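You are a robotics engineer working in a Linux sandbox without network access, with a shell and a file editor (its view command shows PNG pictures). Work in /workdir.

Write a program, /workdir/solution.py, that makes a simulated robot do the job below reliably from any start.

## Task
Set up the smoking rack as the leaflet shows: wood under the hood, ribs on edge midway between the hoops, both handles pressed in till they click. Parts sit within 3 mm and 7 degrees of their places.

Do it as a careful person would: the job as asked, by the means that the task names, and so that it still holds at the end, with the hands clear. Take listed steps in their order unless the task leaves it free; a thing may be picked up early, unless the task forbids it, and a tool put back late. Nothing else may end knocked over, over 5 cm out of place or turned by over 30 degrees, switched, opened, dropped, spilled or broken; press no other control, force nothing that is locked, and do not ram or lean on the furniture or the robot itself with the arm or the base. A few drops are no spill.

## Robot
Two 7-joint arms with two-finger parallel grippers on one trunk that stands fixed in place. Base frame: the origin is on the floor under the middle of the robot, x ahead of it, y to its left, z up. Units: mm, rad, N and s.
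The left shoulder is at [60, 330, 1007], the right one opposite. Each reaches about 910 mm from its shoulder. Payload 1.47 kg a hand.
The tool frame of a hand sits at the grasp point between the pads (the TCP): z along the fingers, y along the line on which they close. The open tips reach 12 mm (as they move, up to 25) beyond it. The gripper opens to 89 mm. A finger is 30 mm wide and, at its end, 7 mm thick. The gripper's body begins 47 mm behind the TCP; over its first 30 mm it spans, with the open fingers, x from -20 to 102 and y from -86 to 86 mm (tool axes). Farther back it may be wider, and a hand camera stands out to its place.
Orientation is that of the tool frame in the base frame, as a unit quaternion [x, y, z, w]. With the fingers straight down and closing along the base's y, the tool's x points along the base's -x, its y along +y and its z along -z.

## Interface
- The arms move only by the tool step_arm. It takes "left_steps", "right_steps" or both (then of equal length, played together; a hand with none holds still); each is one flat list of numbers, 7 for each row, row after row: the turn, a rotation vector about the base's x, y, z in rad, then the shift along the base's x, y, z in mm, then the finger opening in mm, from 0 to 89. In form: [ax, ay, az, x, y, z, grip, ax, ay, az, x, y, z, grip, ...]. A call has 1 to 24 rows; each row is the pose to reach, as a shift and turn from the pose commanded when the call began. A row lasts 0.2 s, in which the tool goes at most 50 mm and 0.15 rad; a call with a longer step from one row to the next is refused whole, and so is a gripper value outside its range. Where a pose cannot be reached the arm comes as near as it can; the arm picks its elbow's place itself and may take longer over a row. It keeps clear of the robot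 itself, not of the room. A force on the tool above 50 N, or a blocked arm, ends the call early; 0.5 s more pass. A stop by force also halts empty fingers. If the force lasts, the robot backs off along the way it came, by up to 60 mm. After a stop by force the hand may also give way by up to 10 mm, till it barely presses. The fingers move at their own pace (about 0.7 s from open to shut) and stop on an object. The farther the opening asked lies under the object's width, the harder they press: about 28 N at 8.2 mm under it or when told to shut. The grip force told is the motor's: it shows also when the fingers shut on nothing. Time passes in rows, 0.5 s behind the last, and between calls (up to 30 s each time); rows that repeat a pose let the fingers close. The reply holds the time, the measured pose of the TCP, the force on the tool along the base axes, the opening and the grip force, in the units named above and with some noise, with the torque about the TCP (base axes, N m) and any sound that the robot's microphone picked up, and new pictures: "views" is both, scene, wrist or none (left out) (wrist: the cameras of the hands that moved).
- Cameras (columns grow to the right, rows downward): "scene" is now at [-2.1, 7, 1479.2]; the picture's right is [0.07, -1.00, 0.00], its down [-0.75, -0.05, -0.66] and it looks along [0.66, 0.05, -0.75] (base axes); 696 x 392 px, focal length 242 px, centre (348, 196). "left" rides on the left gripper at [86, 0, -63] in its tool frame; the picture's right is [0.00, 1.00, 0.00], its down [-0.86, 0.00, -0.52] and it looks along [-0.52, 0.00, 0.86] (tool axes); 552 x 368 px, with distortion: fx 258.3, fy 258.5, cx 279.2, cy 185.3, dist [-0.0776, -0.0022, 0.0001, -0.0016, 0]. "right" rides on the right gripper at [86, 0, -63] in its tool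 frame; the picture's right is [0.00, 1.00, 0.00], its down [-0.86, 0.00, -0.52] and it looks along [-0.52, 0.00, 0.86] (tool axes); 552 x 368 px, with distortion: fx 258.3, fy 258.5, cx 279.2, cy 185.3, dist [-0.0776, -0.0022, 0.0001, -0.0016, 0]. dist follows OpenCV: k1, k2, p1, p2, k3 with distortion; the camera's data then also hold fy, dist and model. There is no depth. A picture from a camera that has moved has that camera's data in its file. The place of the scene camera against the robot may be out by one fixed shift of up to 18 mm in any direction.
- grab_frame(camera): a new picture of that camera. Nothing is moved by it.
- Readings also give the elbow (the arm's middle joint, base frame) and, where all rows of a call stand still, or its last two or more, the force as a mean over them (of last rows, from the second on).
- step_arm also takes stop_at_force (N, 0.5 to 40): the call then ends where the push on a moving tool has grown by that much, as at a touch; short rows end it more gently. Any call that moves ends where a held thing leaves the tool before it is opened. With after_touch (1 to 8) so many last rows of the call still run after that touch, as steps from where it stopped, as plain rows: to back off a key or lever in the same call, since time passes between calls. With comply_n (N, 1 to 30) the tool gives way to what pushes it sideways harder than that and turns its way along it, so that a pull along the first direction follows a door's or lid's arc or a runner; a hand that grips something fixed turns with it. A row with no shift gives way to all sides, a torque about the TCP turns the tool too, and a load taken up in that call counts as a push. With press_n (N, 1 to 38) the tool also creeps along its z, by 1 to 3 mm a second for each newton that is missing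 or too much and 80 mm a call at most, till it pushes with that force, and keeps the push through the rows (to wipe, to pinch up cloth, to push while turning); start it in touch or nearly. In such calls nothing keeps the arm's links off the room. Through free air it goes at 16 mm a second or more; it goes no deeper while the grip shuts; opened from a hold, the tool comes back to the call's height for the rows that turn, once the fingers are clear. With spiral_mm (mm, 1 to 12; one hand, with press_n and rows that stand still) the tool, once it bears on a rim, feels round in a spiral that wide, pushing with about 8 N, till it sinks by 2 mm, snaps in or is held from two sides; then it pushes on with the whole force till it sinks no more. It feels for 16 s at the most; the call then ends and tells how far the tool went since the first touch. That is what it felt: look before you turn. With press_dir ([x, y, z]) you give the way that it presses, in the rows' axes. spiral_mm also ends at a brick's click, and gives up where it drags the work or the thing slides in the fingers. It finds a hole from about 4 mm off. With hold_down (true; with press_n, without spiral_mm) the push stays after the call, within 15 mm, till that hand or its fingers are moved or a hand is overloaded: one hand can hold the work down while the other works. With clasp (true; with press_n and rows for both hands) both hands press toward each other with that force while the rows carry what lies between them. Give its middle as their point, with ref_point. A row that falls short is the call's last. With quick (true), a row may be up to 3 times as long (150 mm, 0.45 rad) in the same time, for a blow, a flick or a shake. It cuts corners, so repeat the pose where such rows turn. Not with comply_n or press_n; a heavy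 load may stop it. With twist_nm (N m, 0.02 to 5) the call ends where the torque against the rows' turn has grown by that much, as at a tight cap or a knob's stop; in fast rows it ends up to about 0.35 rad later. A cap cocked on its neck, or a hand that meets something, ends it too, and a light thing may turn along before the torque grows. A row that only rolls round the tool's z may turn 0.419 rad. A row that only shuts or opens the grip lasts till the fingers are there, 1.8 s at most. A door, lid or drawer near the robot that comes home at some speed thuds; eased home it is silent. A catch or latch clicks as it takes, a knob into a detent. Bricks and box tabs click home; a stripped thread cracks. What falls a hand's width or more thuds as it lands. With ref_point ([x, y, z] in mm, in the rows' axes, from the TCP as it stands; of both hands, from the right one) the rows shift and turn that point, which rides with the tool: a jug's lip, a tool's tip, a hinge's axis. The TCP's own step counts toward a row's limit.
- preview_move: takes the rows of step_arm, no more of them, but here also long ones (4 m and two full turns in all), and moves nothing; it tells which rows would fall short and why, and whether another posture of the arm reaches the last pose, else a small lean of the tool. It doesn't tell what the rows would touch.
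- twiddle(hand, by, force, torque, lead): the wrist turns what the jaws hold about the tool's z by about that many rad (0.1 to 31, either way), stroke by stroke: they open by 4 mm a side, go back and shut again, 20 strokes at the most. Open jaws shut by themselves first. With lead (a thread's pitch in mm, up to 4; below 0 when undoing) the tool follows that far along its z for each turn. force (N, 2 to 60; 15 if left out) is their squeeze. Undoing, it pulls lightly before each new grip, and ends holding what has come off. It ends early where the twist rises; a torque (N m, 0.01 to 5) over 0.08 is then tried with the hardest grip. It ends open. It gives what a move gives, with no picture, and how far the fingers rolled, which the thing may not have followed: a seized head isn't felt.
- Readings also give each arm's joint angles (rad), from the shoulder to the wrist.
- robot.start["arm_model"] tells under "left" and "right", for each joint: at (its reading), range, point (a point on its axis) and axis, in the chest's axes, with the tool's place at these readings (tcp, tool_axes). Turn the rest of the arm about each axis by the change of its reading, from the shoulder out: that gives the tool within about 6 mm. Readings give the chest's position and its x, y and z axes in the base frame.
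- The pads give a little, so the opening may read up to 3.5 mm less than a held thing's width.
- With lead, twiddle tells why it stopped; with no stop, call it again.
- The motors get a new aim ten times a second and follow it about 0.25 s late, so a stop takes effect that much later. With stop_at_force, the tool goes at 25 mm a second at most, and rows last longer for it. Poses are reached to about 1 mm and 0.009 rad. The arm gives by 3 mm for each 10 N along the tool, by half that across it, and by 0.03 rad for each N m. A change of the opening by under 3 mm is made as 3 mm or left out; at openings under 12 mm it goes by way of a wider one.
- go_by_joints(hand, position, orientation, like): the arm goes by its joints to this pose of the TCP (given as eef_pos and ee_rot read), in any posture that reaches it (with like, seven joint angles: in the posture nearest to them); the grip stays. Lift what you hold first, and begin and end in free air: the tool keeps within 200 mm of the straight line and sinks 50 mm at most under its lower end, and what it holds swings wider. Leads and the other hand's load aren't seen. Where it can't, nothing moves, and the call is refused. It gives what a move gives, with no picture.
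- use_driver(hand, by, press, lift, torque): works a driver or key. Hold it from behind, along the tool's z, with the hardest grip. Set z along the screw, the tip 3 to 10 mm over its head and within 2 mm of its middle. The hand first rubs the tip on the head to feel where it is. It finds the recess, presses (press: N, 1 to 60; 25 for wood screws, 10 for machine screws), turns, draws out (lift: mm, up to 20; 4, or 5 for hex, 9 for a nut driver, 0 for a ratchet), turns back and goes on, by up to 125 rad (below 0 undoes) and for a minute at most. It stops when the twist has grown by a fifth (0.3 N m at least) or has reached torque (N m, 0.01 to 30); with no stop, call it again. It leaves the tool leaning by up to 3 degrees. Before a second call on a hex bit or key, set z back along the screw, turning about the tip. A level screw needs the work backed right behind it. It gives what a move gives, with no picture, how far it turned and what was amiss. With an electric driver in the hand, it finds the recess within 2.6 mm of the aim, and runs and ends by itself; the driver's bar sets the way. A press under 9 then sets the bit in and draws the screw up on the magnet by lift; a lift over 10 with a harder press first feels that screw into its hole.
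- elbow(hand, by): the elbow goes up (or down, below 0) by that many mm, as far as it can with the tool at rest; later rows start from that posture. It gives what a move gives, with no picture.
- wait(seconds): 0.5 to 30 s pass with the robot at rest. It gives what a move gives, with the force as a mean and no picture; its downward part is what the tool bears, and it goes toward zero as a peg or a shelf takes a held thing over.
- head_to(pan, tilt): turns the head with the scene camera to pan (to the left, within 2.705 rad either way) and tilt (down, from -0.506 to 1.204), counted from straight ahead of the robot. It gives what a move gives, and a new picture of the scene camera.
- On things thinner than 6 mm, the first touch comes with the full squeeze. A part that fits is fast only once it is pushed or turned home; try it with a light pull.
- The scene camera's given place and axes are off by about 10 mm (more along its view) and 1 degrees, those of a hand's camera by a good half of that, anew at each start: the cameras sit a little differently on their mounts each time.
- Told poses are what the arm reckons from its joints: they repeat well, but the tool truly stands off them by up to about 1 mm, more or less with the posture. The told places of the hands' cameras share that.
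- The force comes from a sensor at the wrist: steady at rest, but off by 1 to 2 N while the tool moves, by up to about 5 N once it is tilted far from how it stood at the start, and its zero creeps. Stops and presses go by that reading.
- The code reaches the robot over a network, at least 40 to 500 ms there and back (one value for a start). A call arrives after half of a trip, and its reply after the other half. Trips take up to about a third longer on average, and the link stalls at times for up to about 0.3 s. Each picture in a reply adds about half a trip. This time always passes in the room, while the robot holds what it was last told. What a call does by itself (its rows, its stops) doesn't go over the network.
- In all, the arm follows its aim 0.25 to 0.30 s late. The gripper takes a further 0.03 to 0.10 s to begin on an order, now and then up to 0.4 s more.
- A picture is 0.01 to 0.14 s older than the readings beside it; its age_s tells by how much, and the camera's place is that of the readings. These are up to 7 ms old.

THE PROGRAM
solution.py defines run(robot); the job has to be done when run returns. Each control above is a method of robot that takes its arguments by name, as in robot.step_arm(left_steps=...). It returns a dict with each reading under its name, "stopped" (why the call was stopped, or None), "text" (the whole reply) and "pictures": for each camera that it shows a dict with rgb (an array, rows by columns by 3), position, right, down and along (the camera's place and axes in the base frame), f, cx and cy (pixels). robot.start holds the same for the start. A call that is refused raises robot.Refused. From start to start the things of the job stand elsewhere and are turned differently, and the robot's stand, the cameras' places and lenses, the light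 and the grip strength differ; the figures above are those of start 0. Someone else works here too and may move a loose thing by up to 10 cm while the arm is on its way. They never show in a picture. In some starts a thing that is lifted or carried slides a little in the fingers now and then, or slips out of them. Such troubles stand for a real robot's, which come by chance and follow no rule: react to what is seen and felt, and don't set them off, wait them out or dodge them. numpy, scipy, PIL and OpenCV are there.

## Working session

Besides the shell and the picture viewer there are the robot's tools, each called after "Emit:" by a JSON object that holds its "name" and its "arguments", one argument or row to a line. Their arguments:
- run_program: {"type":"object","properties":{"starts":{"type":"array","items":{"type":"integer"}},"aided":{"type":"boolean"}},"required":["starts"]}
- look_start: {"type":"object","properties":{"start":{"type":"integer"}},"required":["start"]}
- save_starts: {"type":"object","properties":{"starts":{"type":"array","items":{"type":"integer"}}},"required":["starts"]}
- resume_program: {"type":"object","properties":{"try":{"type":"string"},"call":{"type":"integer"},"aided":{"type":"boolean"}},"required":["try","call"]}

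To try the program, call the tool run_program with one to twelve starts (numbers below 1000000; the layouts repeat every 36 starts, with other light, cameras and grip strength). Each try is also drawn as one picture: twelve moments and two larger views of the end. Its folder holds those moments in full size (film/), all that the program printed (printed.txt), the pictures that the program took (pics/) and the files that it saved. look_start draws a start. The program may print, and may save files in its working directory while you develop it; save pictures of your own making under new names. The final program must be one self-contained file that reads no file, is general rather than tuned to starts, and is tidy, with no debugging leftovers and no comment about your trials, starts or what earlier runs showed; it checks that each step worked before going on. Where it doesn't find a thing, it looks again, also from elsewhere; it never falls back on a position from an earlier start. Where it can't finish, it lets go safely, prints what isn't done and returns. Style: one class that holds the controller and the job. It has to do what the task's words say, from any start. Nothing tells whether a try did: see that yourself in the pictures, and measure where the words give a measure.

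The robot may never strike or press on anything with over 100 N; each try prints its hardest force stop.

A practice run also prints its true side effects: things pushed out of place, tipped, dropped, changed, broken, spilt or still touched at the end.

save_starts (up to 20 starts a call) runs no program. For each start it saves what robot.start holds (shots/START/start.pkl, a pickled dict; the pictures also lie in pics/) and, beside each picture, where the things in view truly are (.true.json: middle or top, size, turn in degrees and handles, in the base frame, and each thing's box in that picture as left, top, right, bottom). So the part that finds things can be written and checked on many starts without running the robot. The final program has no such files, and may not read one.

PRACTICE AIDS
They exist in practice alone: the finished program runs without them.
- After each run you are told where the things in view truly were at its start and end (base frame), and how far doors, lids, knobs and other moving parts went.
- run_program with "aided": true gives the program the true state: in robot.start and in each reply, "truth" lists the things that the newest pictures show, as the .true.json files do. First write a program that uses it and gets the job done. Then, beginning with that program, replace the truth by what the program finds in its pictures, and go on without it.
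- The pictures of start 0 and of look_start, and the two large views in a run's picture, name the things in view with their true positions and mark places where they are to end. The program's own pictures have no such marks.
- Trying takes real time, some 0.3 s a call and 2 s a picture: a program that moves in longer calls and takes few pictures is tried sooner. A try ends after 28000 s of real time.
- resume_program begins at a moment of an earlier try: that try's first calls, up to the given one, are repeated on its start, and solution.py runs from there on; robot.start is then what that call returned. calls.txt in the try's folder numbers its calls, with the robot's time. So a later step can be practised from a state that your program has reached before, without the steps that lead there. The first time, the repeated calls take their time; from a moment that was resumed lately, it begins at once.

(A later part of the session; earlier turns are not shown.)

```bash
cd /workdir && ls && cat mk.sh keep.sh && wc -l src/* && sh mk.sh final && cp solution.py solution_fallback.py
```

```text
__pycache__
base.py
clean.py
crop.py
data
dv.py
dw.py
e1.py
e2.py
e3.py
e4.py
e5.py
e6.py
e7.py
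e8.py
ed.py
ex1.py
ex2.py
ex3.py
ex4.py
ex5.py
ex6.py
geo.py
he.py
keep.sh
kin.py
layouts.pkl
lib.py
mk.sh
mont.py
mounts
o1
o2
pics
rep.py
runs
shots
show.py
solution.py
src
src_v1
src_v2
start0
t1.py
t10.py
t11.py
t12.py
t13.py
t14.py
t15.py
t16.py
t17.py
t18.py
t19.py
t2.py
t3.py
t4.py
t5.py
t6.py
t7.py
t8.py
t9.py
v
vis.py
cd /workdir; cat src/a_geom.py src/a_vision.py src/a_edges.py src/b_motion.py src/c_plan.py src/d_see.py src/e_find.py src/f_track.py src/g_job.py > clean.py
if [ "$1" = final ]; then cp clean.py solution.py; else cat clean.py src/z_dev.py > solution.py; fi
python3 -m py_compile solution.py && wc -l solution.py
cd /workdir; for d in runs/*; do n=$(basename $d); if [ -d $d/pics ] && [ ! -d data/$n ]; then mkdir -p data/$n; cp $d/pics/*.png data/$n/; fi; done; du -sh data
    52 src/a_edges.py
   374 src/a_geom.py
   199 src/a_vision.py
   147 src/b_motion.py
   156 src/c_plan.py
   212 src/d_see.py
   111 src/e_find.py
   190 src/f_track.py
   270 src/g_job.py
    24 src/plan_test.py
   113 src/x_aided.py
   109 src/z_dev.py
  1957 total
1711 solution.py
```

```bash
cd /workdir && cat src/a_geom.py src/a_vision.py src/a_edges.py
```

```text
"""Sets up the smoking rack: wood, hood, hoops, ribs and handles, in the leaflet's order.

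Lengths are in mm and angles in degrees. A pose is a 4 x 4 matrix. Every part has its origin
in its middle, x along its length, y across it and z up. The pan has its origin on the table,
x along its short side and y toward the wood cells, so that a seated part lies parallel to it.
"""
import contextlib
import functools
import itertools
from types import SimpleNamespace as Record

import cv2
import numpy as np
from scipy.optimize import least_squares
from scipy.spatial.transform import Rotation

TABLE = 740.0
UP = np.array([0.0, 0.0, 1.0])
SIDE = {"left": 1, "right": -1}
OTHER = {"left": "right", "right": "left"}
CAMERA = (86.0, 0.0, -63.0)

PAN_FLOOR, SOCKET_TOP, LADDER_TOP, LADDER_Y = 5.0, 19.0, 16.0, 103.0
HOOP_ROWS = (62.0, 18.0, -26.0, -70.0, -114.0)
GAP_ROWS = (40.0, -4.0, -48.0, -92.0)
HANDLE_ROWS = (146.0, -146.0)
HALF_SPAN = {"hoop": 35.0, "handle": 55.0}
SOCKETS = [(s * HALF_SPAN[kind], y) for kind, rows in (("hoop", HOOP_ROWS), ("handle", HANDLE_ROWS))
           for y in rows for s in (-1, 1)]
HOLDERS = [("hoop", y) for y in range(-115, 30, 36)] + [("handle", 71), ("handle", 115)]
BOARD_SOCKETS = [(s * HALF_SPAN[kind], y) for kind, y in HOLDERS for s in (-1, 1)]
SHADES = np.array([0.0, 0.2, 0.45, 0.65, 0.8, 0.92, 1.0])
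BONES = (-37.5, -12.5, 12.5, 37.5)

# size; solids as (middle, half size, rounding); beams by which it can be taken however it lies,
# as (middle, axis, radius if round, cost); places in the pan; spots in the pan where it can wait
# for the other hand; how deep the pads may reach below its top; radius of the round bar that it
# is held by, if any; how high it hovers over its place; its play there; the push that overcomes
# a binding fit; how far above its seat it may seem to stand.
KINDS = {
    "chunk": Record(size=(29, 29, 29), solids=[((0, 0, 0), (14.5, 14.5, 14.5), 0)], beams=[],
                    places=[(x, LADDER_Y) for x in (55.5, 18.5, -18.5, -55.5)],
                    waits=[(0, y) for y in GAP_ROWS], depths=(15, 12), bar=0,
                    hover=32, play=2.0, push=0, proud=2.8),
    "hood": Record(size=(159, 49, 37), solids=[((0, 0, 0), (79.5, 24.5, 18.5), 0)],
                   beams=[((x, 0, 0), 0, 0, 0) for x in (-60, -42, 42, 60)],
                   places=[(0, LADDER_Y)], waits=[(0, y) for y in HOOP_ROWS[1:4]],
                   depths=(21, 16), bar=0, hover=48, play=1.2, push=0, proud=3.5),
    "hoop": Record(size=(76, 6, 50),
                   solids=[((-35, 0, 0), (0, 0, 22), 3), ((35, 0, 0), (0, 0, 22), 3),
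                           ((0, 0, 22), (35, 0, 0), 3)],
                   beams=[((x, 0, z), 2, 3, 0) for x in (-35, 35) for z in (-12, -2)]
                   + [((x, 0, 22), 0, 3, 3) for x in (-10, 0, 10)],
                   places=[(0, y) for y in HOOP_ROWS], waits=[(0, y) for y in HOOP_ROWS],
                   depths=(19, 15, 11), bar=3, hover=36, play=1.8, push=16, proud=4),
    "rib": Record(size=(100, 24, 58), solids=[((0, 0, 0), (46, 8, 25), 4)],
                  beams=[((x, 0, 0), axis, 0, 0) for x in (-32, 32) for axis in (0, 2)]
                  + [((x, 0, 0), 0, 0, 3) for x in (-15, 15)],
                  places=[(0, y) for y in GAP_ROWS], waits=[(0, y) for y in GAP_ROWS],
                  depths=(12, 7), bar=0, hover=65, play=1.0, push=0, proud=3),
    "handle": Record(size=(117, 16, 88),
                     solids=[((-55, 0, -2), (0, 0, 38), 3.5), ((55, 0, -2), (0, 0, 38), 3.5),
                             ((0, 0, 36), (55, 0, 0), 3.5), ((0, 0, 36), (26, 0, 0), 8)],
                     beams=[((x, 0, z), 2, 3, 0) for x in (-55, 55) for z in (-24, -8, 8)]
                     + [((x, 0, 36), 0, 8, 1) for x in (-10, 10)],
                     places=[(0, y) for y in HANDLE_ROWS], waits=[(0, y) for y in HANDLE_ROWS],
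                     depths=(24,), bar=8, hover=36, play=1.8, push=10, proud=6),
}
RIB_FREEBOARD = 7.0
MEETING = (600.0, 0.0, TABLE + 215)
PROBES = np.array([(0, 0), (0, 1), (0, -1), (1, 0), (-1, 0), (0, 2), (0, -2),
                   (1, 1), (-1, -1), (1, -1), (-1, 1)])
LEVEL, LOOSE = (9, 9, 9, 0.03, 0.03, 25), (9, 9, 9, 25, 25, 25)
COLOURED = ("chunk", "rib", "handle")
SURE = {"pan": 0.3, "board": 0.3, "chunk": 0.4, "hood": 0.4, "hoop": 0.35, "rib": 0.35,
        "handle": 0.35}
PAN_SOLIDS = ([((0, LADDER_Y, 8), (75.5, 20, 8), 0)]
              + [((s * 87, 0, 7), (1, 157, 5), 2) for s in (-1, 1)]
              + [((0, s * 157, 7), (87, 1, 5), 2) for s in (-1, 1)]
              + [((x, y, 9), (4, 4, 7), 3) for x, y in SOCKETS])
BOARD_SOLIDS = [((x, y, 14), (4, 4, 7), 3) for x, y in BOARD_SOCKETS]


def pose(xyz=(0, 0, 0), yaw=0.0, pitch=0.0, roll=0.0):
    """A pose from a place and turns about z, y and x."""
    T = np.eye(4)
    T[:3, :3] = Rotation.from_euler("ZYX", [yaw, pitch, roll], degrees=True).as_matrix()
    T[:3, 3] = xyz
    return T


def nudge(x):
    """A pose from a shift and a rotation vector."""
    T = np.eye(4)
    T[:3, :3] = cv2.Rodrigues(np.radians(np.asarray(x[3:6], float)))[0]
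    T[:3, 3] = x[:3]
    return T


def vector(T):
    """The shift and the rotation vector of a pose."""
    return np.r_[T[:3, 3], np.degrees(Rotation.from_matrix(T[:3, :3]).as_rotvec())]


def inverse(T):
    result = np.eye(4)
    result[:3, :3] = T[:3, :3].T
    result[:3, 3] = -T[:3, :3].T @ T[:3, 3]
    return result


def apply(T, points):
    return np.asarray(points, float) @ T[:3, :3].T + T[:3, 3]


def shifted(T, by):
    result = T.copy()
    result[:3, 3] += by
    return result


def heading(T):
    return np.degrees(np.arctan2(T[1, 0], T[0, 0]))


def tool_pose(xyz=(0, 0, 0), yaw=0.0, lean=0.0):
    """The hand with its camera toward yaw and its fingers leaning that way from straight down."""
    return pose(xyz, yaw, -lean, 180)


def rest_pose(hand):
    return tool_pose((540, 430 * SIDE[hand], 980), lean=20)


def nearer_hand(place):
    return "left" if place[1] > 0 else "right"


def viewpoint(target, yaw, lean, height, under=20.0):
    """The tool pose at a height from which the camera sees a place this far under the fingers' line."""
    T = tool_pose(yaw=yaw, lean=lean)
    eye, sight = apply(T, CAMERA), tool_pose(yaw=yaw, lean=lean - under)[:3, 2]
    return shifted(T, target - eye + sight * (TABLE + height + eye[2] - target[2]) / sight[2])


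def tool_angles(T):
    return Rotation.from_matrix(T[:3, :3] * (1, -1, -1)).as_euler("ZYX", degrees=True)


def angle(T, other):
    return np.linalg.norm(vector(inverse(T) @ other)[3:])


def between(start, goal, share):
    """A tool pose part way between two others; in a wide turn the camera goes by the front."""
    if angle(start, goal) < 60:
        return start @ nudge(share * vector(inverse(start) @ goal))
    angles = (1 - share) * tool_angles(start) + share * tool_angles(goal)
    return pose((1 - share) * start[:3, 3] + share * goal[:3, 3], *(angles + (0, 0, 180)))


@functools.cache
def symmetries(kind):
    """The turns that leave a part looking the same."""
    if kind != "chunk":
        return [pose(), pose(yaw=180)]
    tops = [pose(roll=r) for r in (0, 90, 180, 270)] + [pose(pitch=p) for p in (90, 270)]
    return [top @ pose(yaw=yaw) for top in tops for yaw in (0, 90, 180, 270)]


def upright(kind, T):
    """The same pose of a part, told so that its z points most nearly up."""
    return max((T @ turn for turn in symmetries(kind)), key=lambda S: S[2, 2] + 0.01 * S[0, 0])


def difference(kind, T, other):
    """The shift and the least angle from one pose of a part to another."""
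    return apply(inverse(T), other[:3, 3]), min(angle(T, other @ turn) for turn in symmetries(kind))


def close(kind, T, other, distance, turn):
    """Whether two poses of a part agree within this distance and angle."""
    return np.linalg.norm((T - other)[:3, 3]) < distance and difference(kind, T, other)[1] < turn


def overlap(kind, T, other):
    """Whether two poses of a part are too close to belong to different parts."""
    reach = np.maximum(0.7 * np.array(KINDS[kind].size), 12)
    return ((np.abs(apply(inverse(other), T[:3, 3])) < reach).all()
            and not (KINDS[kind].bar and difference(kind, T, other)[1] > 20))


def tilt(T):
    return np.degrees(np.arccos(np.clip(T[2, 2], -1, 1)))


def seat(kind, spot):
    """The pose in the pan of a part that stands on the floor at this spot."""
    return pose((*spot, PAN_FLOOR + KINDS[kind].size[2] / 2))


def goals(kind, spot):
    return [seat(kind, spot) @ turn for turn in symmetries(kind) if tilt(turn) < 1]


def stands_in(fixture, T):
    """Whether a part stands in the pan, or in the board's holders."""
    return (np.abs(apply(inverse(fixture), T[:3, 3])[:2]) < (80, 155)).all()


def on_table(T):
    return 400 < T[0, 3] < 980 and abs(T[1, 3]) < 750 and TABLE - 2 < T[2, 3] < TABLE + 110


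def finger_length(opening):
    """How far the finger tips reach beyond the TCP."""
    return np.sqrt(55 ** 2 - (opening / 2 - 9) ** 2) - 30


def knuckle(opening):
    """The outer line, as y and z in the tool frame, of the link that carries a finger."""
    return np.linspace((opening / 2 + 14, finger_length(opening) - 42),
                       (50 + 0.39 * opening, -33 - 0.37 * opening), 9)


@functools.cache
def hand_points(opening):
    """Points on the hand's surface in the tool frame."""
    def grid(xs, ys, zs):
        return np.array(list(itertools.product(xs, ys, zs)), float)

    y, tip, flare = opening / 2, finger_length(opening), knuckle(opening)
    finger = np.vstack([grid((-12, -6, 0, 6, 12), (y, y + 3.5, y + 7), [tip]),
                        grid((-15, 15), (y, y + 7), tip - np.arange(3, 42, 6)),
                        grid((-9, 0, 9), [y + 13], tip - np.arange(8, 42, 6))])
    link = np.array([(x, *yz) for x in (-13, 0, 13) for yz in [*flare, flare[-1] - (0, 15)]])
    body = np.vstack([grid((-24, -12, 0, 12, 24), np.linspace(-52, 52, 14), [-47]),
                      grid((-30, 30), np.linspace(-52, 52, 8), (-65, -90, -120, -150)),
                      grid((-55, -40), np.linspace(-28, 28, 8), (-75, -95, -115)),
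                      grid((40, 55, 70, 85, 102), np.linspace(-20, 20, 6), (-56, -80))])
    mirror = np.array([1, -1, 1])
    return np.vstack([finger, finger * mirror, link, link * mirror, body])


def placed_solids(T, solids):
    """Rounded boxes in the base frame, as (base-to-box pose, half size, rounding)."""
    to_own = inverse(T)
    return [(shifted(to_own, np.negative(middle)), np.array(half, float), r)
            for middle, half, r in solids]


def skeleton(kind, T):
    """Points throughout the cores of a part's solids, and the height of its lowest spot."""
    grid = np.array(list(itertools.product(np.linspace(-1, 1, 7), repeat=3)))
    cores = [(apply(T, np.unique(middle + grid * half, axis=0)), r)
             for middle, half, r in KINDS[kind].solids]
    return np.vstack([core for core, _ in cores]), min(core[:, 2].min() - r for core, r in cores)


def clearance(points, solids):
    """The least distance of points from rounded boxes; below zero inside one."""
    least = np.inf
    middle = points.mean(0)
    spread = np.linalg.norm(points - middle, axis=1).max()
    for to_box, half, r in solids:
        if np.linalg.norm(apply(to_box, middle)) - np.linalg.norm(half) - r - spread < 45:
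            d = np.abs(apply(to_box, points)) - half
            outside = np.linalg.norm(np.maximum(d, 0), axis=1)
            least = min(least, (outside + np.minimum(d.max(1), 0)).min() - r)
    return least


def stretch(hand, tool):
    """How far the wrist is from the shoulder at this tool pose; the arm is straight at 649."""
    along = tool[:3, 2]
    flange = tool[:3, 3] - 247 * along - (60, 330 * SIDE[hand], 1007)
    axial = flange @ along
    return np.hypot(axial, np.linalg.norm(flange - axial * along) - 76)


def strain(hand, tool):
    """A cost for how awkward a tool pose is; infinite beyond the arm's means."""
    yaw = abs(heading(tool))
    if yaw > 115 or tool[2, 2] > -0.55 or tool[2, 0] < -0.15:
        return np.inf
    far = max(stretch(hand, tool), stretch(hand, shifted(tool, 40 * UP)))
    return max(0, far - 585) / 10 + max(0, far - 620) / 4 + (yaw / 80) ** 2 if far < 636 else np.inf


def arm_tool(arm, joints):
    """The tool's pose in the chest's frame at these joint angles."""
    T = np.eye(4)
    for axis, point, angle in zip(arm["axis"], arm["point"], np.subtract(joints, arm["at"])):
        turn = nudge(np.r_[0, 0, 0, np.degrees(angle) * np.array(axis)])
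        T = T @ shifted(turn, point - apply(turn, point))
    tool = pose(arm["tcp"])
    tool[:3, :3] = np.array(arm["tool_axes"]).T
    return T @ tool


def grasp_on(beam, width, top, lean, depth, cost, gap=0.0):
    """A grasp across a beam: a pose in the part's frame with x along it and z toward the hand.

    The part's surface lies top above the beam's middle; the finger tips reach depth below that.
    Held so, it has to be let go from gap above its place.
    """
    sag = 12 * np.sin(np.radians(abs(lean))) + 3 * (1 - np.cos(np.radians(lean)))
    tip = beam @ tool_pose((lean / 5, 0, top - depth + sag), lean=lean)
    return Record(tool=tip @ pose((0, 0, -finger_length(width))), away=beam[:3, 2],
                  width=width, depth=depth, cost=cost, gap=gap)


def grasps(kind):
    """The ways to hold an upright part from above, by which it can be put in its place."""
    spec, found = KINDS[kind], []
    rolls = (0, -12, 12, -24, 24, -36, 36) if spec.bar else (0,)
    offsets = (0, 5) if kind == "chunk" else (0, -14, 14)
    for lean, roll, depth, offset in itertools.product(
            (8, 18, 28, 38, 48), rolls, spec.depths, offsets):
        cost = (abs(lean - 18) / 12 + abs(roll) / 8 + 12 * abs(offset) / spec.size[0]
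                + (spec.depths[0] - depth) / 3 + 15 * (depth < 10))
        beam = pose((offset, 0, spec.size[2] / 2 - spec.bar), roll=roll)
        gap = depth - RIB_FREEBOARD if kind == "rib" else 0
        found.append(grasp_on(beam, spec.size[1], spec.bar, lean, depth, cost, gap))
    return found


def odd_grasps(kind, toward):
    """The ways to hold a part by any of its beams, from about this direction in its frame."""
    size, found = KINDS[kind].size, []
    for (middle, axis, radius, cost), sign in itertools.product(KINDS[kind].beams, (1, -1)):
        x = sign * np.eye(3)[axis]
        z = toward - x * (toward @ x)
        if np.linalg.norm(z) < 0.5:
            continue
        z = unit(z if radius else z * np.eye(3)[np.abs(z).argmax()])
        beam = pose(middle)
        beam[:3, :3] = np.c_[x, np.cross(z, x), z]
        width = 2 * radius or np.abs(beam[:3, 1]) @ size
        top = radius or np.abs(z) @ size / 2 - z @ middle
        if width < 70 and top < 35:
            found += [grasp_on(beam @ pose(roll=roll), width, top, lean, min(top, 12) + bite,
                               cost + abs(lean) / 15 + abs(roll) / 8 + 12 / bite)
                      for roll in ((0, -12, 12, -24, 24) if radius else (0,))
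                      for lean in (-20, 0, 10, 20, 30, 42) for bite in (14, 9, 5, 2.2)]
    return found


def room(T, grasp, spare, solids, floor=TABLE + 5):
    """The hand's clearance on its way in to a grasp of a part at T, with spare mm of opening."""
    points = apply(grasp.tool, hand_points(grasp.width + spare))
    points = apply(T, np.vstack([points + grasp.away * d for d in (0, 8, 18, 30)]))
    return clearance(points, solids) if points[:, 2].min() > floor else -np.inf


def can_meet(kind, one, other, margin):
    """Whether two hands can come to and leave these grasps of a part, clear of each other."""
    def clear(moving, still):
        points = np.vstack([apply(moving.tool, hand_points(moving.width + 12) - back * UP)
                            for back in (0, 12, 30)])
        return (clearance(points, placed_solids(np.eye(4), KINDS[kind].solids)) > margin - 4
                and clearance(points, arm_solids(still.tool, still.width)) > margin)

    return one.tool[:3, 2] @ other.tool[:3, 2] < 0.5 and clear(other, one) and clear(one, other)


def tumbles(kind):
    """Poses in which a fallen part may lie: on the table, against things or on top of them."""
    for pitch, roll in itertools.product(range(-40, 41, 20), np.arange(0, 181, 22.5)):
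        slanted = pose(pitch=pitch, roll=roll)
        height = TABLE + 6 - skeleton(kind, slanted)[1]
        for lift in (0, 25, 50) if abs(pitch) < 30 and abs(roll - 90) < 30 else (0,):
            for yaw in range(0, 360, 6):
                yield pose((0, 0, height + lift), yaw) @ slanted

def unit(vectors):
    return vectors / (np.linalg.norm(vectors, axis=-1, keepdims=True) + 1e-9)


def best(fits):
    return max(fits, key=lambda fit: fit.score)


def merit(fit):
    return fit.good * fit.score * fit.seen ** 0.3


def line(start, end, step=4.0):
    """Points along a line, each followed by the line's direction."""
    way = np.subtract(end, start, dtype=float)
    count = max(1, round(np.linalg.norm(way) / step))
    shares = (np.arange(count)[:, None] + 0.5) / count
    return np.c_[start + way * shares, np.tile(unit(way), (count, 1))]


def ring(middle, radius, count, first=0.0, span=2 * np.pi, squash=1.0):
    """Points round a level circle or ellipse, each followed by its direction there."""
    angles = first + span * (np.arange(count) + 0.5) / count
    cos, sin, zero = np.cos(angles), np.sin(angles), np.zeros(count)
    return np.c_[middle + radius * np.c_[cos, squash * sin, zero],
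                 unit(np.c_[-sin, squash * cos, zero])]


def edges(curves, eye, cue=0, radius=0.0):
    """Rows of point, normal and cue for curves seen from eye, or for both flanks of round bars.

    The normal stands across the curve and the line of sight. The cue is 1 where the thing's
    own colour ends along the normal, -1 where it begins, and 0 for any kind of edge.
    """
    curve = np.vstack(curves)
    normals = unit(np.cross(curve[:, 3:], eye - curve[:, :3]))
    return np.vstack([np.c_[curve[:, :3] + radius * n, n, np.full(len(n), cue)]
                      for n in ([normals, -normals] if radius else [normals])])


def outline(corners, eye, cue, step=3.5):
    """The outline of the convex body with these corners."""
    look = unit(corners.mean(0) - eye)
    across = unit(np.cross(look, np.eye(3)[np.abs(look).argmin()]))
    rays = corners - eye
    flat = rays @ np.c_[across, np.cross(look, across)] / (rays @ look)[:, None] * (rays @ look).mean()
    order = cv2.convexHull(flat.astype(np.float32), returnPoints=False)[:, 0]
    order = np.r_[order, order[0]]
    lengths = np.r_[0, np.cumsum(np.linalg.norm(np.diff(flat[order], axis=0), axis=1))]
    at = np.interp(np.arange(step / 2, lengths[-1], step), lengths, np.arange(len(order)))
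    first, ways = corners[order[at.astype(int)]], np.diff(corners[order], axis=0)[at.astype(int)]
    rows = edges([np.c_[first + ways * (at % 1)[:, None], ways]], eye, cue)
    rows[:, 3:6] *= np.sign(((rows[:, :3] - corners.mean(0)) * rows[:, 3:6]).sum(1))[:, None]
    return rows


def creases(size, eye):
    """The edges of a box between two faces that are both in view."""
    half, curves = np.array(size) / 2, [np.zeros((0, 6))]
    for axis, s, t in itertools.product(range(3), (-1, 1), (-1, 1)):
        along, a, b = np.roll(np.eye(3), -axis, axis=0) * [[1], [s], [t]]
        middle = (a + b) * half
        if (unit(eye - middle) @ np.c_[a, b]).min() > 0.15:
            curves.append(line(middle - along * (half - 2), middle + along * (half - 2)))
    return edges(curves, eye)


def mirrored(points):
    """Points of one octant with their mirror images in the others."""
    return np.vstack([np.multiply(points, signs) for signs in itertools.product((-1, 1), repeat=3)])


def socket_edges(spots, eye, foot, top, radius, bore=None):
    """The rims, flanks and feet of upright sockets."""
    curves = []
    for x, y in spots:
        curves += [ring((x, y, top), r, n) for r, n in ((radius, 18), (bore, 8)) if r]
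        toward = np.arctan2(eye[1] - y, eye[0] - x)
        if np.hypot(eye[0] - x, eye[1] - y) > 0.25 * eye[2]:
            curves.append(ring((x, y, foot), radius, 6, toward - 1.2, 2.4))
            for angle in (toward - 1.5, toward + 1.5):
                spot = (x + radius * np.cos(angle), y + radius * np.sin(angle))
                curves.append(line((*spot, foot), (*spot, top - 4), 5))
    return edges(curves, eye)


def pan_edges(eye):
    curves = []
    for s in (-1, 1):
        curves += [line((s * 87.4, -140, 13), (s * 87.4, 140, 13), 7),
                   line((-70, s * 157.2, 13), (70, s * 157.2, 13), 7)]
        for wall in (-1.4, 1.4):
            y = LADDER_Y + s * 18.5 + wall
            curves.append(line((-72, y, LADDER_TOP), (72, y, LADDER_TOP), 6))
    for x, wall in itertools.product(np.arange(-74, 75, 37), (-1.4, 1.4)):
        curves.append(line((x + wall, LADDER_Y - 14, LADDER_TOP),
                           (x + wall, LADDER_Y + 14, LADDER_TOP), 5))
    return np.vstack([edges(curves, eye),
                      socket_edges(SOCKETS, eye, PAN_FLOOR, SOCKET_TOP, 7.4, 4.75)])


def pixels(view, points):
    """Where points in the camera's frame lie in its picture."""
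    depth = np.maximum(points[..., 2], 1e-3)
    x, y = points[..., 0] / depth, points[..., 1] / depth
    k1, k2, p1, p2, k3 = view.dist
    r = np.minimum(x * x + y * y, 3.3)
    gain = 1 + r * (k1 + r * (k2 + r * k3))
    bent = np.stack([x * gain + 2 * p1 * x * y + p2 * (r + 2 * x * x),
                     y * gain + p1 * (r + 2 * y * y) + 2 * p2 * x * y], -1)
    return (bent * view.focal + view.centre).astype(np.float32)


def sample(image, where):
    return cv2.remap(image, where, None, cv2.INTER_LINEAR)


def in_picture(view, where, border=4):
    return ((where > border) & (where < np.array(view.lab.shape[1::-1]) - 1 - border)).all(-1)


def hidden(points, eye, solids):
    """Which points lie behind or inside one of the boxes, seen from eye."""
    to_box = np.array([solid[0][:3] for solid in solids]).swapaxes(0, 1)
    size = np.array([half + r for _, half, r in solids]).T[..., None]
    origin = (to_box @ np.r_[eye, 1])[..., None]
    slowness = 1 / (to_box[..., :3] @ (points - eye).T + 1e-9)
    middle, half = -origin * slowness, size * np.abs(slowness)
    enter, leave = (middle - half).max(0), (middle + half).min(0)
    return ((enter < leave) & (enter < 0.995) & (leave > 0)).any(0)


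def hand_solids(tool, opening):
    """The hand, as boxes that hide things from a camera."""
    y, tip = opening / 2, finger_length(opening)
    finger = [((0, y + 4, tip - 21), (15.5, 4, 22)), ((0, y + 11, tip - 28), (10, 3.5, 21))]
    finger += [((0, out - 9, back - 9), (14, 10, 10)) for out, back in knuckle(opening)[::2]]
    boxes = [(np.multiply(middle, (1, s, 1)), half, 0) for middle, half in finger for s in (-1, 1)]
    return placed_solids(tool, boxes + [((0, 0, -115), (34, 54, 66), 0)])


def arm_solids(tool, opening):
    """The hand with its camera and wrist, as the other hand meets it."""
    return hand_solids(tool, opening) + placed_solids(
        tool, [((68, 0, -72), (35, 22, 18), 0), ((-42, 0, -95), (14, 29, 22), 0),
               ((0, 0, -250), (15, 15, 60), 40)])


def direction_field(image, faint):
    """Edge directions as double angles, of length one where an edge is well above faint."""
    gx, gy = (np.atleast_3d(cv2.Scharr(image, -1, *order)) / 32 for order in ((1, 0), (0, 1)))
    xx, yy, xy = (gx * gx).sum(2), (gy * gy).sum(2), (gx * gy).sum(2)
    return np.dstack([xx - yy, 2 * xy]) / (xx + yy + faint ** 2)[..., None]


def chroma(rgb):
    """Red over green and green over blue, as logarithms, which shadows hardly change."""
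    return -np.diff(np.log(rgb + 0.05), axis=-1)


def double_angle(normals):
    x, y = unit(normals).T
    return np.c_[x * x - y * y, 2 * x * y]


def correlate(field, cells, normals):
    """How well edges at these offsets, with these normals, agree with a field at each spot."""
    cells = np.round(cells).astype(int)
    low = np.minimum(cells.min(0), 0)
    kernel = np.zeros((*(np.maximum(cells.max(0), 0) - low + 1)[::-1], 2), np.float32)
    kernel[tuple((cells - low).T[::-1])] = double_angle(normals)
    return sum(cv2.filter2D(field[..., i], -1, kernel[..., i], anchor=(-low).tolist(),
                            borderType=cv2.BORDER_CONSTANT) for i in (0, 1))


def find_edges(view, colour, where, normals, cues, reach):
    """For each expected edge: how far along its normal the nearest real one is, and how clear."""
    steps = np.arange(-reach - 1, reach + 1.01, 0.5, dtype=np.float32)
    normals = normals.astype(np.float32)
    probes = where[:, None] + normals[:, None] * steps[:, None]
    aside = (normals[:, ::-1] * np.float32([-1, 1]))[:, None]

    profile = sum(sample(view.lab, probes + k * aside) for k in (-1, 0, 1)) / 3
    strength = np.linalg.norm(profile[:, 2:] - profile[:, :-2], axis=2) / view.grain
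    if cues.any():
        inward = 1.5 * normals[:, None] * cues[:, None, None].astype(np.float32)
        fall = sample(colour, probes[:, 1:-1] - inward) - sample(colour, probes[:, 1:-1] + inward)
        trust = np.where(cues[:, None] == 0, 1, np.clip((fall - 0.08) / 0.25, 0, 1))[:, 1:-1]
    else:
        trust = np.ones_like(strength[:, 1:-1])
    before, here, after = strength[:, :-2], strength[:, 1:-1], strength[:, 2:]
    merit = trust * ((here >= after) & (here > before)) * np.minimum(here, 4 + 0.2 * here)
    merit = merit * np.exp(-0.5 * (steps[2:-2] / (0.6 * reach)) ** 2)
    peak = (np.arange(len(where)), merit.argmax(1))
    a, b, c = before[peak], here[peak], after[peak]
    offset = steps[2:-2][peak[1]] + np.clip(0.25 * (a - c) / np.minimum(a - 2 * b + c, -1e-6), -0.25, 0.25)
    return offset, np.clip((b - 0.7) / 2.3, 0, 1) * (merit[peak] > 0) * trust[peak]


def board_edges(eye):
    return socket_edges(BOARD_SOCKETS, eye, 10, 24, 7.4, 4.9)


def chunk_edges(eye):
    corners = mirrored([np.roll((14.5, 13.5, 13.5), i) for i in range(3)])
    return np.vstack([outline(corners, eye, 1, 3), creases((28.4,) * 3, eye)])


def hood_edges(eye):
    rows = [outline(mirrored([(79.5, 24.5, 18.5)]), eye, 0, 4), creases((159, 49, 37), eye)]
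    if eye[2] > 40:
        rows.append(edges([ring((x, y, 18.5), 2.75, 6, x) for x in range(-63, 64, 14)
                           for y in (-12, 0, 12)], eye))
    return np.vstack(rows)


def rib_edges(eye):
    corners = mirrored(np.vstack([ring((37.5, 0, z), r, 5, -0.2, 2.0, 0.92)[:, :3]
                                  for z, r in ((24, 12.3), (27, 11), (28.5, 9))]))
    rows = [outline(corners, eye, 1, 4)]
    if eye[2] > 50:
        bones = edges([ring((x, 0, 29), 7, 12, squash=0.55) for x in BONES], eye, -1)
        inward = np.repeat([(x, 0, 29) for x in BONES], 12, axis=0) - bones[:, :3]
        bones[:, 3:6] *= -np.sign((inward * bones[:, 3:6]).sum(1))[:, None]
        rows.append(bones)
    return np.vstack(rows)


def wire(half_span, foot, top, bend, gap):
    """The middle line of a wire arch, less a gap in the middle of its bar."""
    corner = ring((half_span - bend, top - bend, 0), bend, 5, 0, np.pi / 2)[:, [0, 2, 1, 3, 5, 4]]
    half = np.vstack([line((half_span, 0, foot), (half_span, 0, top - bend), 3), corner,
                      line((gap, 0, top), (half_span - bend, 0, top), 3)])
    return [half, half * (-1, 1, 1, -1, 1, 1)]


def hoop_edges(eye):
    return edges(wire(35, -24, 22, 11, 0), eye, radius=2.9)


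def handle_edges(eye):
    disc = ring((0, 0, 0), 1, 16)[:, [2, 0, 1]]
    sleeve = np.vstack([disc * r + (s * x, 0, 36) for x, r in ((27.5, 8), (29, 6.8)) for s in (-1, 1)])
    return np.vstack([outline(sleeve, eye, 1, 2), edges(wire(55, -43, 36, 12, 32), eye, radius=2.9)])


EDGES = {"pan": pan_edges, "board": board_edges, "chunk": chunk_edges, "hood": hood_edges,
         "hoop": hoop_edges, "rib": rib_edges, "handle": handle_edges}
```

```bash
cd /workdir && cat src/b_motion.py src/c_plan.py
```

```text
class Setback(Exception):
    """A step didn't go as planned; the job goes on from a fresh look."""


class GiveUp(Exception):
    """The job can't be finished."""


class SmokingRack:
    """The robot's controller and its job."""

    def __init__(self, robot):
        self.robot = robot
        self.state = dict(robot.start)
        self.grip = {hand: 89.0 for hand in SIDE}
        self.mount = {hand: np.eye(4) for hand in SIDE}
        self.grey = {hand: np.zeros((len(SHADES), 2)) for hand in SIDE}
        self.grasps = {kind: grasps(kind) for kind in KINDS}
        self.pan = self.board = None
        self.parts = [Record(kind=kind, pose=None, last=None, spot=None, placed=False, failures=0,
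                             clicked=False, pressed=kind != "handle")
                      for kind, spec in KINDS.items() for _ in spec.places]
        self.supply = {}
        self.random = np.random.default_rng(0)
        self.sounds = []

    # ---- Moving ----

    def call(self, control, **arguments):
        """Uses one of the robot's controls and keeps the readings."""
        reply = getattr(self.robot, control)(**arguments)
        self.state.update(reply)
        if reply.get("heard"):
            self.sounds.append(str(reply["heard"]))
        return reply

    def tool(self, hand):
        T = np.eye(4)
        T[:3, :3] = Rotation.from_quat(self.state[hand + "_ee_rot"]).as_matrix()
        T[:3, 3] = self.state[hand + "_eef_pos"]
        return T

    def opening(self, hand):
        return self.state[hand + "_opening"]

    def force(self, hand):
        return np.array(self.state[hand + "_ft_force"], float)

    def rows(self, hand, steps, **options):
        """Plays rows of (turn, shift); returns why they were stopped, if they were."""
        flat = [float(v) for step in steps for v in (*step, self.grip[hand])]
        return self.call("step_arm", **{hand + "_steps": flat}, **options)["stopped"]

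    def shift(self, hand, by, step=10.0, hold=2, **options):
        """Moves the hand's aim in a straight line."""
        count = int(np.clip(np.ceil(np.linalg.norm(by) / step), 1, 21))
        shares = [*np.arange(1, count + 1) / count, *[1] * hold]
        return self.rows(hand, [(0, 0, 0, *np.multiply(by, s)) for s in shares], **options)

    def move(self, hand, goal, step=45.0, hold=0, **options):
        """Moves the tool straight to a pose; returns why it was stopped, if it was."""
        start = self.tool(hand)
        way = goal[:3, 3] - start[:3, 3]
        turn = 20 * max(angle(end, between(end, other, 0.05))
                        for end, other in ((start, goal), (goal, start)))
        count = int(np.ceil(max(np.linalg.norm(way) / step, turn / 6, 1)))
        steps = [(*np.radians(vector(between(start, goal, share) @ inverse(start))[3:]),
                  *way * share) for share in np.arange(1, min(count, 20) + 1) / count]
        if count <= 20:
            return self.rows(hand, steps + steps[-1:] * hold, **options)
        stopped = self.rows(hand, steps, **options)
        if stopped or self.miss(hand, between(start, goal, 20 / count)) > 40:
            return stopped or "out of reach"
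        return self.move(hand, goal, step, hold, **options)

    def miss(self, hand, goal):
        """How far the tool is from a pose, with a degree counted as a millimetre."""
        return np.linalg.norm(vector(inverse(goal) @ self.tool(hand)))

    def settle(self, hand, goal, within=0.35):
        """Brings the tool exactly to a nearby pose in free air."""
        for _ in range(3):
            if self.miss(hand, goal) < within:
                return
            if self.move(hand, goal, step=20, hold=2):
                raise Setback("the hand met something")
        if self.miss(hand, goal) > 2:
            raise Setback("the hand can't reach its aim")

    def posture(self, hand, goal):
        """Solves for the joint angles of a tool pose, with the elbow up and the wrist untwisted."""
        arm = self.robot.start["arm_model"][hand]
        to_goal = inverse(shifted(goal, -np.array(self.state["chest position"])))
        offset = goal[:3, 3] - self.state["chest position"] - arm["point"][1]
        swing = np.arctan2(offset[1], offset[0]) * arm["axis"][0][2]
        low, high = np.array(arm["range"]).T
        return least_squares(
            lambda q: np.r_[vector(to_goal @ arm_tool(arm, q)) * (1, 1, 1, 4, 4, 4),
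                            4 * q[2], 2 * q[4]],
            [swing, 0.5, 0, 1.7, 0, 1.2, 0], bounds=(low, high), max_nfev=40)

    def go(self, hand, goal):
        """Takes the arm by its joints to a sound posture for a tool pose."""
        try:
            return self.call("go_by_joints", hand=hand, position=goal[:3, 3].tolist(),
                             orientation=Rotation.from_matrix(goal[:3, :3]).as_quat().tolist(),
                             like=self.posture(hand, goal).x.tolist())["stopped"]
        except self.robot.Refused:
            return self.move(hand, goal)

    def swing(self, hand, goal):
        """Goes by the joints, in stages where the tool would sag on the way."""
        arm = self.robot.start["arm_model"][hand]
        way = np.linspace(self.state[hand + "_joint angles"], self.posture(hand, goal).x, 9)
        heights = [arm_tool(arm, joints)[2, 3] for joints in way]
        if min(heights) < min(heights[0], heights[-1]) - 10 and self.miss(hand, goal) > 120:
            return self.swing(hand, between(self.tool(hand), goal, 0.5)) or self.swing(hand, goal)
        return self.go(hand, goal)

    def travel(self, hand, goal, hang=25.0):
        """Takes the tool to a pose over all that is on the way; it carries hang mm below it."""
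        here, there = self.tool(hand), goal[:3, 3]
        track = np.linspace(here[:2, 3], there[:2], 12)
        tops = [part.pose[2, 3] + np.abs(part.pose[2, :3]) @ KINDS[part.kind].size / 2
                for part in self.parts if part.pose is not None
                and np.linalg.norm(track - part.pose[:2, 3], axis=1).min() < 200]
        level = max(tops + [TABLE + 45]) + 25 + hang
        rise, fall = max(0, level - here[2, 3]), max(0, level - there[2])
        if (rise and self.move(hand, shifted(here, rise * UP))
                or self.swing(hand, shifted(goal, fall * UP))
                or self.miss(hand, goal) > 2 and self.move(hand, goal, hold=1)):
            raise Setback("the arm was stopped on its way")

    def rest(self, hand):
        """Takes an empty hand out of the other's way."""
        if self.miss(hand, rest_pose(hand)) > 20:
            self.travel(hand, rest_pose(hand))

    def set_grip(self, hand, opening):
        self.grip[hand] = float(np.clip(opening, 0, 89))
        self.shift(hand, (0, 0, 0), hold=3)

    def press(self, hand, force):
        """Pushes straight down with this force, giving way sideways."""
        return self.rows(hand, [(0,) * 6] * 11, press_n=force, press_dir=[0, 0, -1], comply_n=2)


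    # ---- Planning: which hand takes which part where, and how ----

    def of_kind(self, kind):
        return [part for part in self.parts if part.kind == kind]

    def part_solids(self, without=None):
        return [solid for part in self.parts if part is not without and part.pose is not None
                for solid in placed_solids(part.pose, KINDS[part.kind].solids)]

    def solids(self, without=None):
        """All on the table that the hand must not touch, and that may hide a part."""
        return (placed_solids(self.pan, PAN_SOLIDS) + placed_solids(self.board, BOARD_SOLIDS)
                + self.part_solids(without))

    def whim(self, part):
        """A random cost that makes the hand try another way after setbacks with a part."""
        return self.random.uniform(0, np.clip(2 * part.failures, 0, 6))

    def plan(self, part, start, spot, hands=SIDE):
        """The best way for one hand to bring a part from a pose to a spot in the pan, if any."""
        kind = part.kind
        skews = (0, -10, 10) if kind == "chunk" else (0,)
        starts = [(abs(skew) / 3 + tilt(start @ turn) ** 2 / 300, start @ turn @ pose(yaw=skew))
                  for turn in symmetries(kind) if tilt(start @ turn) < 56 for skew in skews]
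        options, ends = [], goals(kind, spot)
        for hand, grasp in itertools.product(hands, self.grasps[kind]):
            picks = [(cost + strain(hand, T @ grasp.tool), T) for cost, T in starts]
            puts = [(strain(hand, self.pan @ T @ grasp.tool), T) for T in ends]
            options += [(grasp.cost + a + b + self.whim(part), hand, grasp, source, goal)
                        for a, source in picks for b, goal in puts if a + b < np.inf]
        solids, choice = self.solids(part), None
        for cost, hand, grasp, source, goal in sorted(options, key=lambda option: option[0]):
            if choice and cost >= choice.cost:
                break
            at_goal = room(shifted(self.pan @ goal, grasp.gap * UP), grasp, 6, solids)
            if at_goal < 0.5:
                continue
            for spare, extra in ((14, 0), (8, 1.5)):
                at_source = room(source, grasp, spare, solids)
                total = cost + extra + 1.5 * max(0, 4 - at_source) + max(0, 2.5 - at_goal)
                if at_source > 0 and (choice is None or total < choice.cost):
                    choice = Record(cost=total, part=part, hand=hand, grasp=grasp, source=source,
                                    goal=goal, spare=spare, spot=spot, place=spot, fallen=False)
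        return choice

    def plan_relay(self, part, spot):
        """The first of two moves that bring a part to its place by way of a spot in the pan."""
        others = [other.pose for other in self.of_kind(part.kind) if other.pose is not None]
        choice = None
        for wait in KINDS[part.kind].waits:
            waiting = self.pan @ seat(part.kind, wait)
            if wait == spot or any(overlap(part.kind, T, waiting) for T in others):
                continue
            first = self.plan(part, part.pose, wait)
            second = first and self.plan(part, waiting, spot, [OTHER[first.hand]])
            if second and (choice is None or first.cost + second.cost + 8 < choice.cost):
                choice = first
                choice.cost, choice.place = first.cost + second.cost + 8, spot
        return choice

    def plan_rescue(self, part, spot):
        """The best way to pick up a fallen part that the hands then turn upright, if any."""
        lowest = skeleton(part.kind, part.pose)[1]
        T, floor = shifted(part.pose, max(0, TABLE - lowest) * UP), np.clip(lowest, TABLE, TABLE + 10)
        options = [(grasp.cost + strain(hand, T @ grasp.tool) + self.whim(part) + 12, hand, grasp)
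                   for grasp in odd_grasps(part.kind, T[2, :3]) for hand in SIDE]
        solids, choice = self.solids(part) + placed_solids(T, KINDS[part.kind].solids), None
        for cost, hand, grasp in sorted(options, key=lambda option: option[0]):
            if cost >= (choice.cost if choice else np.inf):
                break
            for spare in (14, 7):
                clear = room(T, grasp, spare, solids, floor)
                total = cost + 1.5 * max(0, 5 - clear)
                if clear > -1 and (choice is None or total < choice.cost):
                    choice = Record(cost=total, part=part, hand=hand, grasp=grasp, source=T,
                                    goal=None, spare=spare, spot=spot, place=spot, fallen=True)
        return choice

    def plan_part(self, part, spot):
        """The best first move of a part on its way to a place, if there is any."""
        moves = [self.plan(part, part.pose, spot)]
        if not moves[0] or moves[0].cost > 10 and not self.nearly_there(moves[0]):
            moves.append(self.plan_relay(part, spot))
            if tilt(part.pose) > 15 or not any(moves):
                moves.append(self.plan_rescue(part, spot))
        return min(filter(None, moves), key=lambda move: move.cost, default=None)

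    def nearly_there(self, move):
        """Whether a move only has to shift its part a little."""
        return not move.fallen and (
            np.abs(vector(inverse(self.pan @ move.goal) @ move.source)) < (9, 9, 13, 12, 12, 12)).all()

    def next_move(self, kind):
        """The next move for this kind of part: the place farthest from the supply goes first."""
        loose = [part for part in self.of_kind(kind) if not part.placed]
        taken = [part.spot for part in self.of_kind(kind) if part.placed]
        free = [spot for spot in KINDS[kind].places if spot not in taken]
        supply = apply(inverse(self.pan), self.supply[kind])
        strays = [part for part in loose if stands_in(self.pan, part.pose)]
        for spot in sorted(free, key=lambda spot: -abs(spot[1] - 9 * supply[1]) - spot[0] / 9):
            there = [part for part in loose if overlap(kind, part.pose, self.pan @ seat(kind, spot))]
            for movers in [there] if there else [strays, loose]:
                if moves := list(filter(None, (self.plan_part(part, spot) for part in movers))):
                    return min(moves, key=lambda move: move.cost)
        return None

    def way_out(self, move, rise):
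        """The level shift, this high above where a part lay, that gets it out from under things."""
        points = np.vstack([skeleton(move.part.kind, move.source)[0],
                            apply(move.source @ move.grasp.tool, hand_points(move.grasp.width))])
        solids = self.solids(move.part)

        def cost(by):
            path = rise * UP + np.vstack([np.linspace(0, by, 8), np.linspace(by, by + 80 * UP, 14)])
            return np.linalg.norm(by) / 15 + sum(max(0, 6 - clearance(points + p, solids)) for p in path)

        return min([np.zeros(3)] + [far * pose(yaw=yaw)[:3, 0] for yaw in range(0, 360, 30)
                                    for far in (15, 35, 60)], key=cost)

    def plan_handover(self, move):
        """How the other hand can take over a part: fit for its place if may be, or else anyhow."""
        kind, taker, solids = move.part.kind, OTHER[move.hand], self.solids()
        options = [(grasp.cost + strain(taker, self.pan @ goal @ grasp.tool), grasp, goal, turn)
                   for goal in goals(kind, move.spot) for turn in symmetries(kind)
                   for grasp in self.grasps[kind]]
        options += [(25 + grasp.cost, grasp, None, np.eye(4))
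                    for toward in (*np.eye(3), *-np.eye(3)) for grasp in odd_grasps(kind, toward)]
        for cost, grasp, goal, turn in sorted(options, key=lambda option: option[0]):
            giving = Record(tool=turn @ move.grasp.tool, width=move.grasp.width)
            if cost < np.inf and can_meet(kind, giving, grasp, 6) and (
                    goal is None or room(shifted(self.pan @ goal, grasp.gap * UP), grasp, 6, solids) > 1):
                T = self.meeting({move.hand: giving.tool, taker: grasp.tool})
                if T is not None:
                    return Record(giving=giving, grasp=grasp, goal=goal, pose=T)
        raise Setback("the other hand can't get at it")

    def meeting(self, tools):
        """A pose in the air in which both arms can hold a part with their tools placed thus on it."""
        across = np.eye(4)
        across[:3, :3] = Rotation.align_vectors(
            [(0, 1, 0)], [unit((tools["right"] - tools["left"])[:3, 2])])[0].as_matrix()
        least, choice = np.inf, None
        for pitch in range(0, 360, 30):
            T, cost = pose(MEETING, pitch=pitch) @ across, 0.0
            for hand, tool in tools.items():
                goal = T @ tool
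                if goal[2, 2] > 0.2 or goal[0, 2] < -0.2 or stretch(hand, goal) > 610:
                    cost = np.inf
                elif cost < least:
                    joints = self.posture(hand, goal)
                    twist = joints.x[[2, 4, 5, 6]] - (0, 0, 0.8, 0)
                    cost += twist @ twist if joints.cost < 40 else np.inf
            if cost < least:
                least, choice = cost, T
        return choice
```

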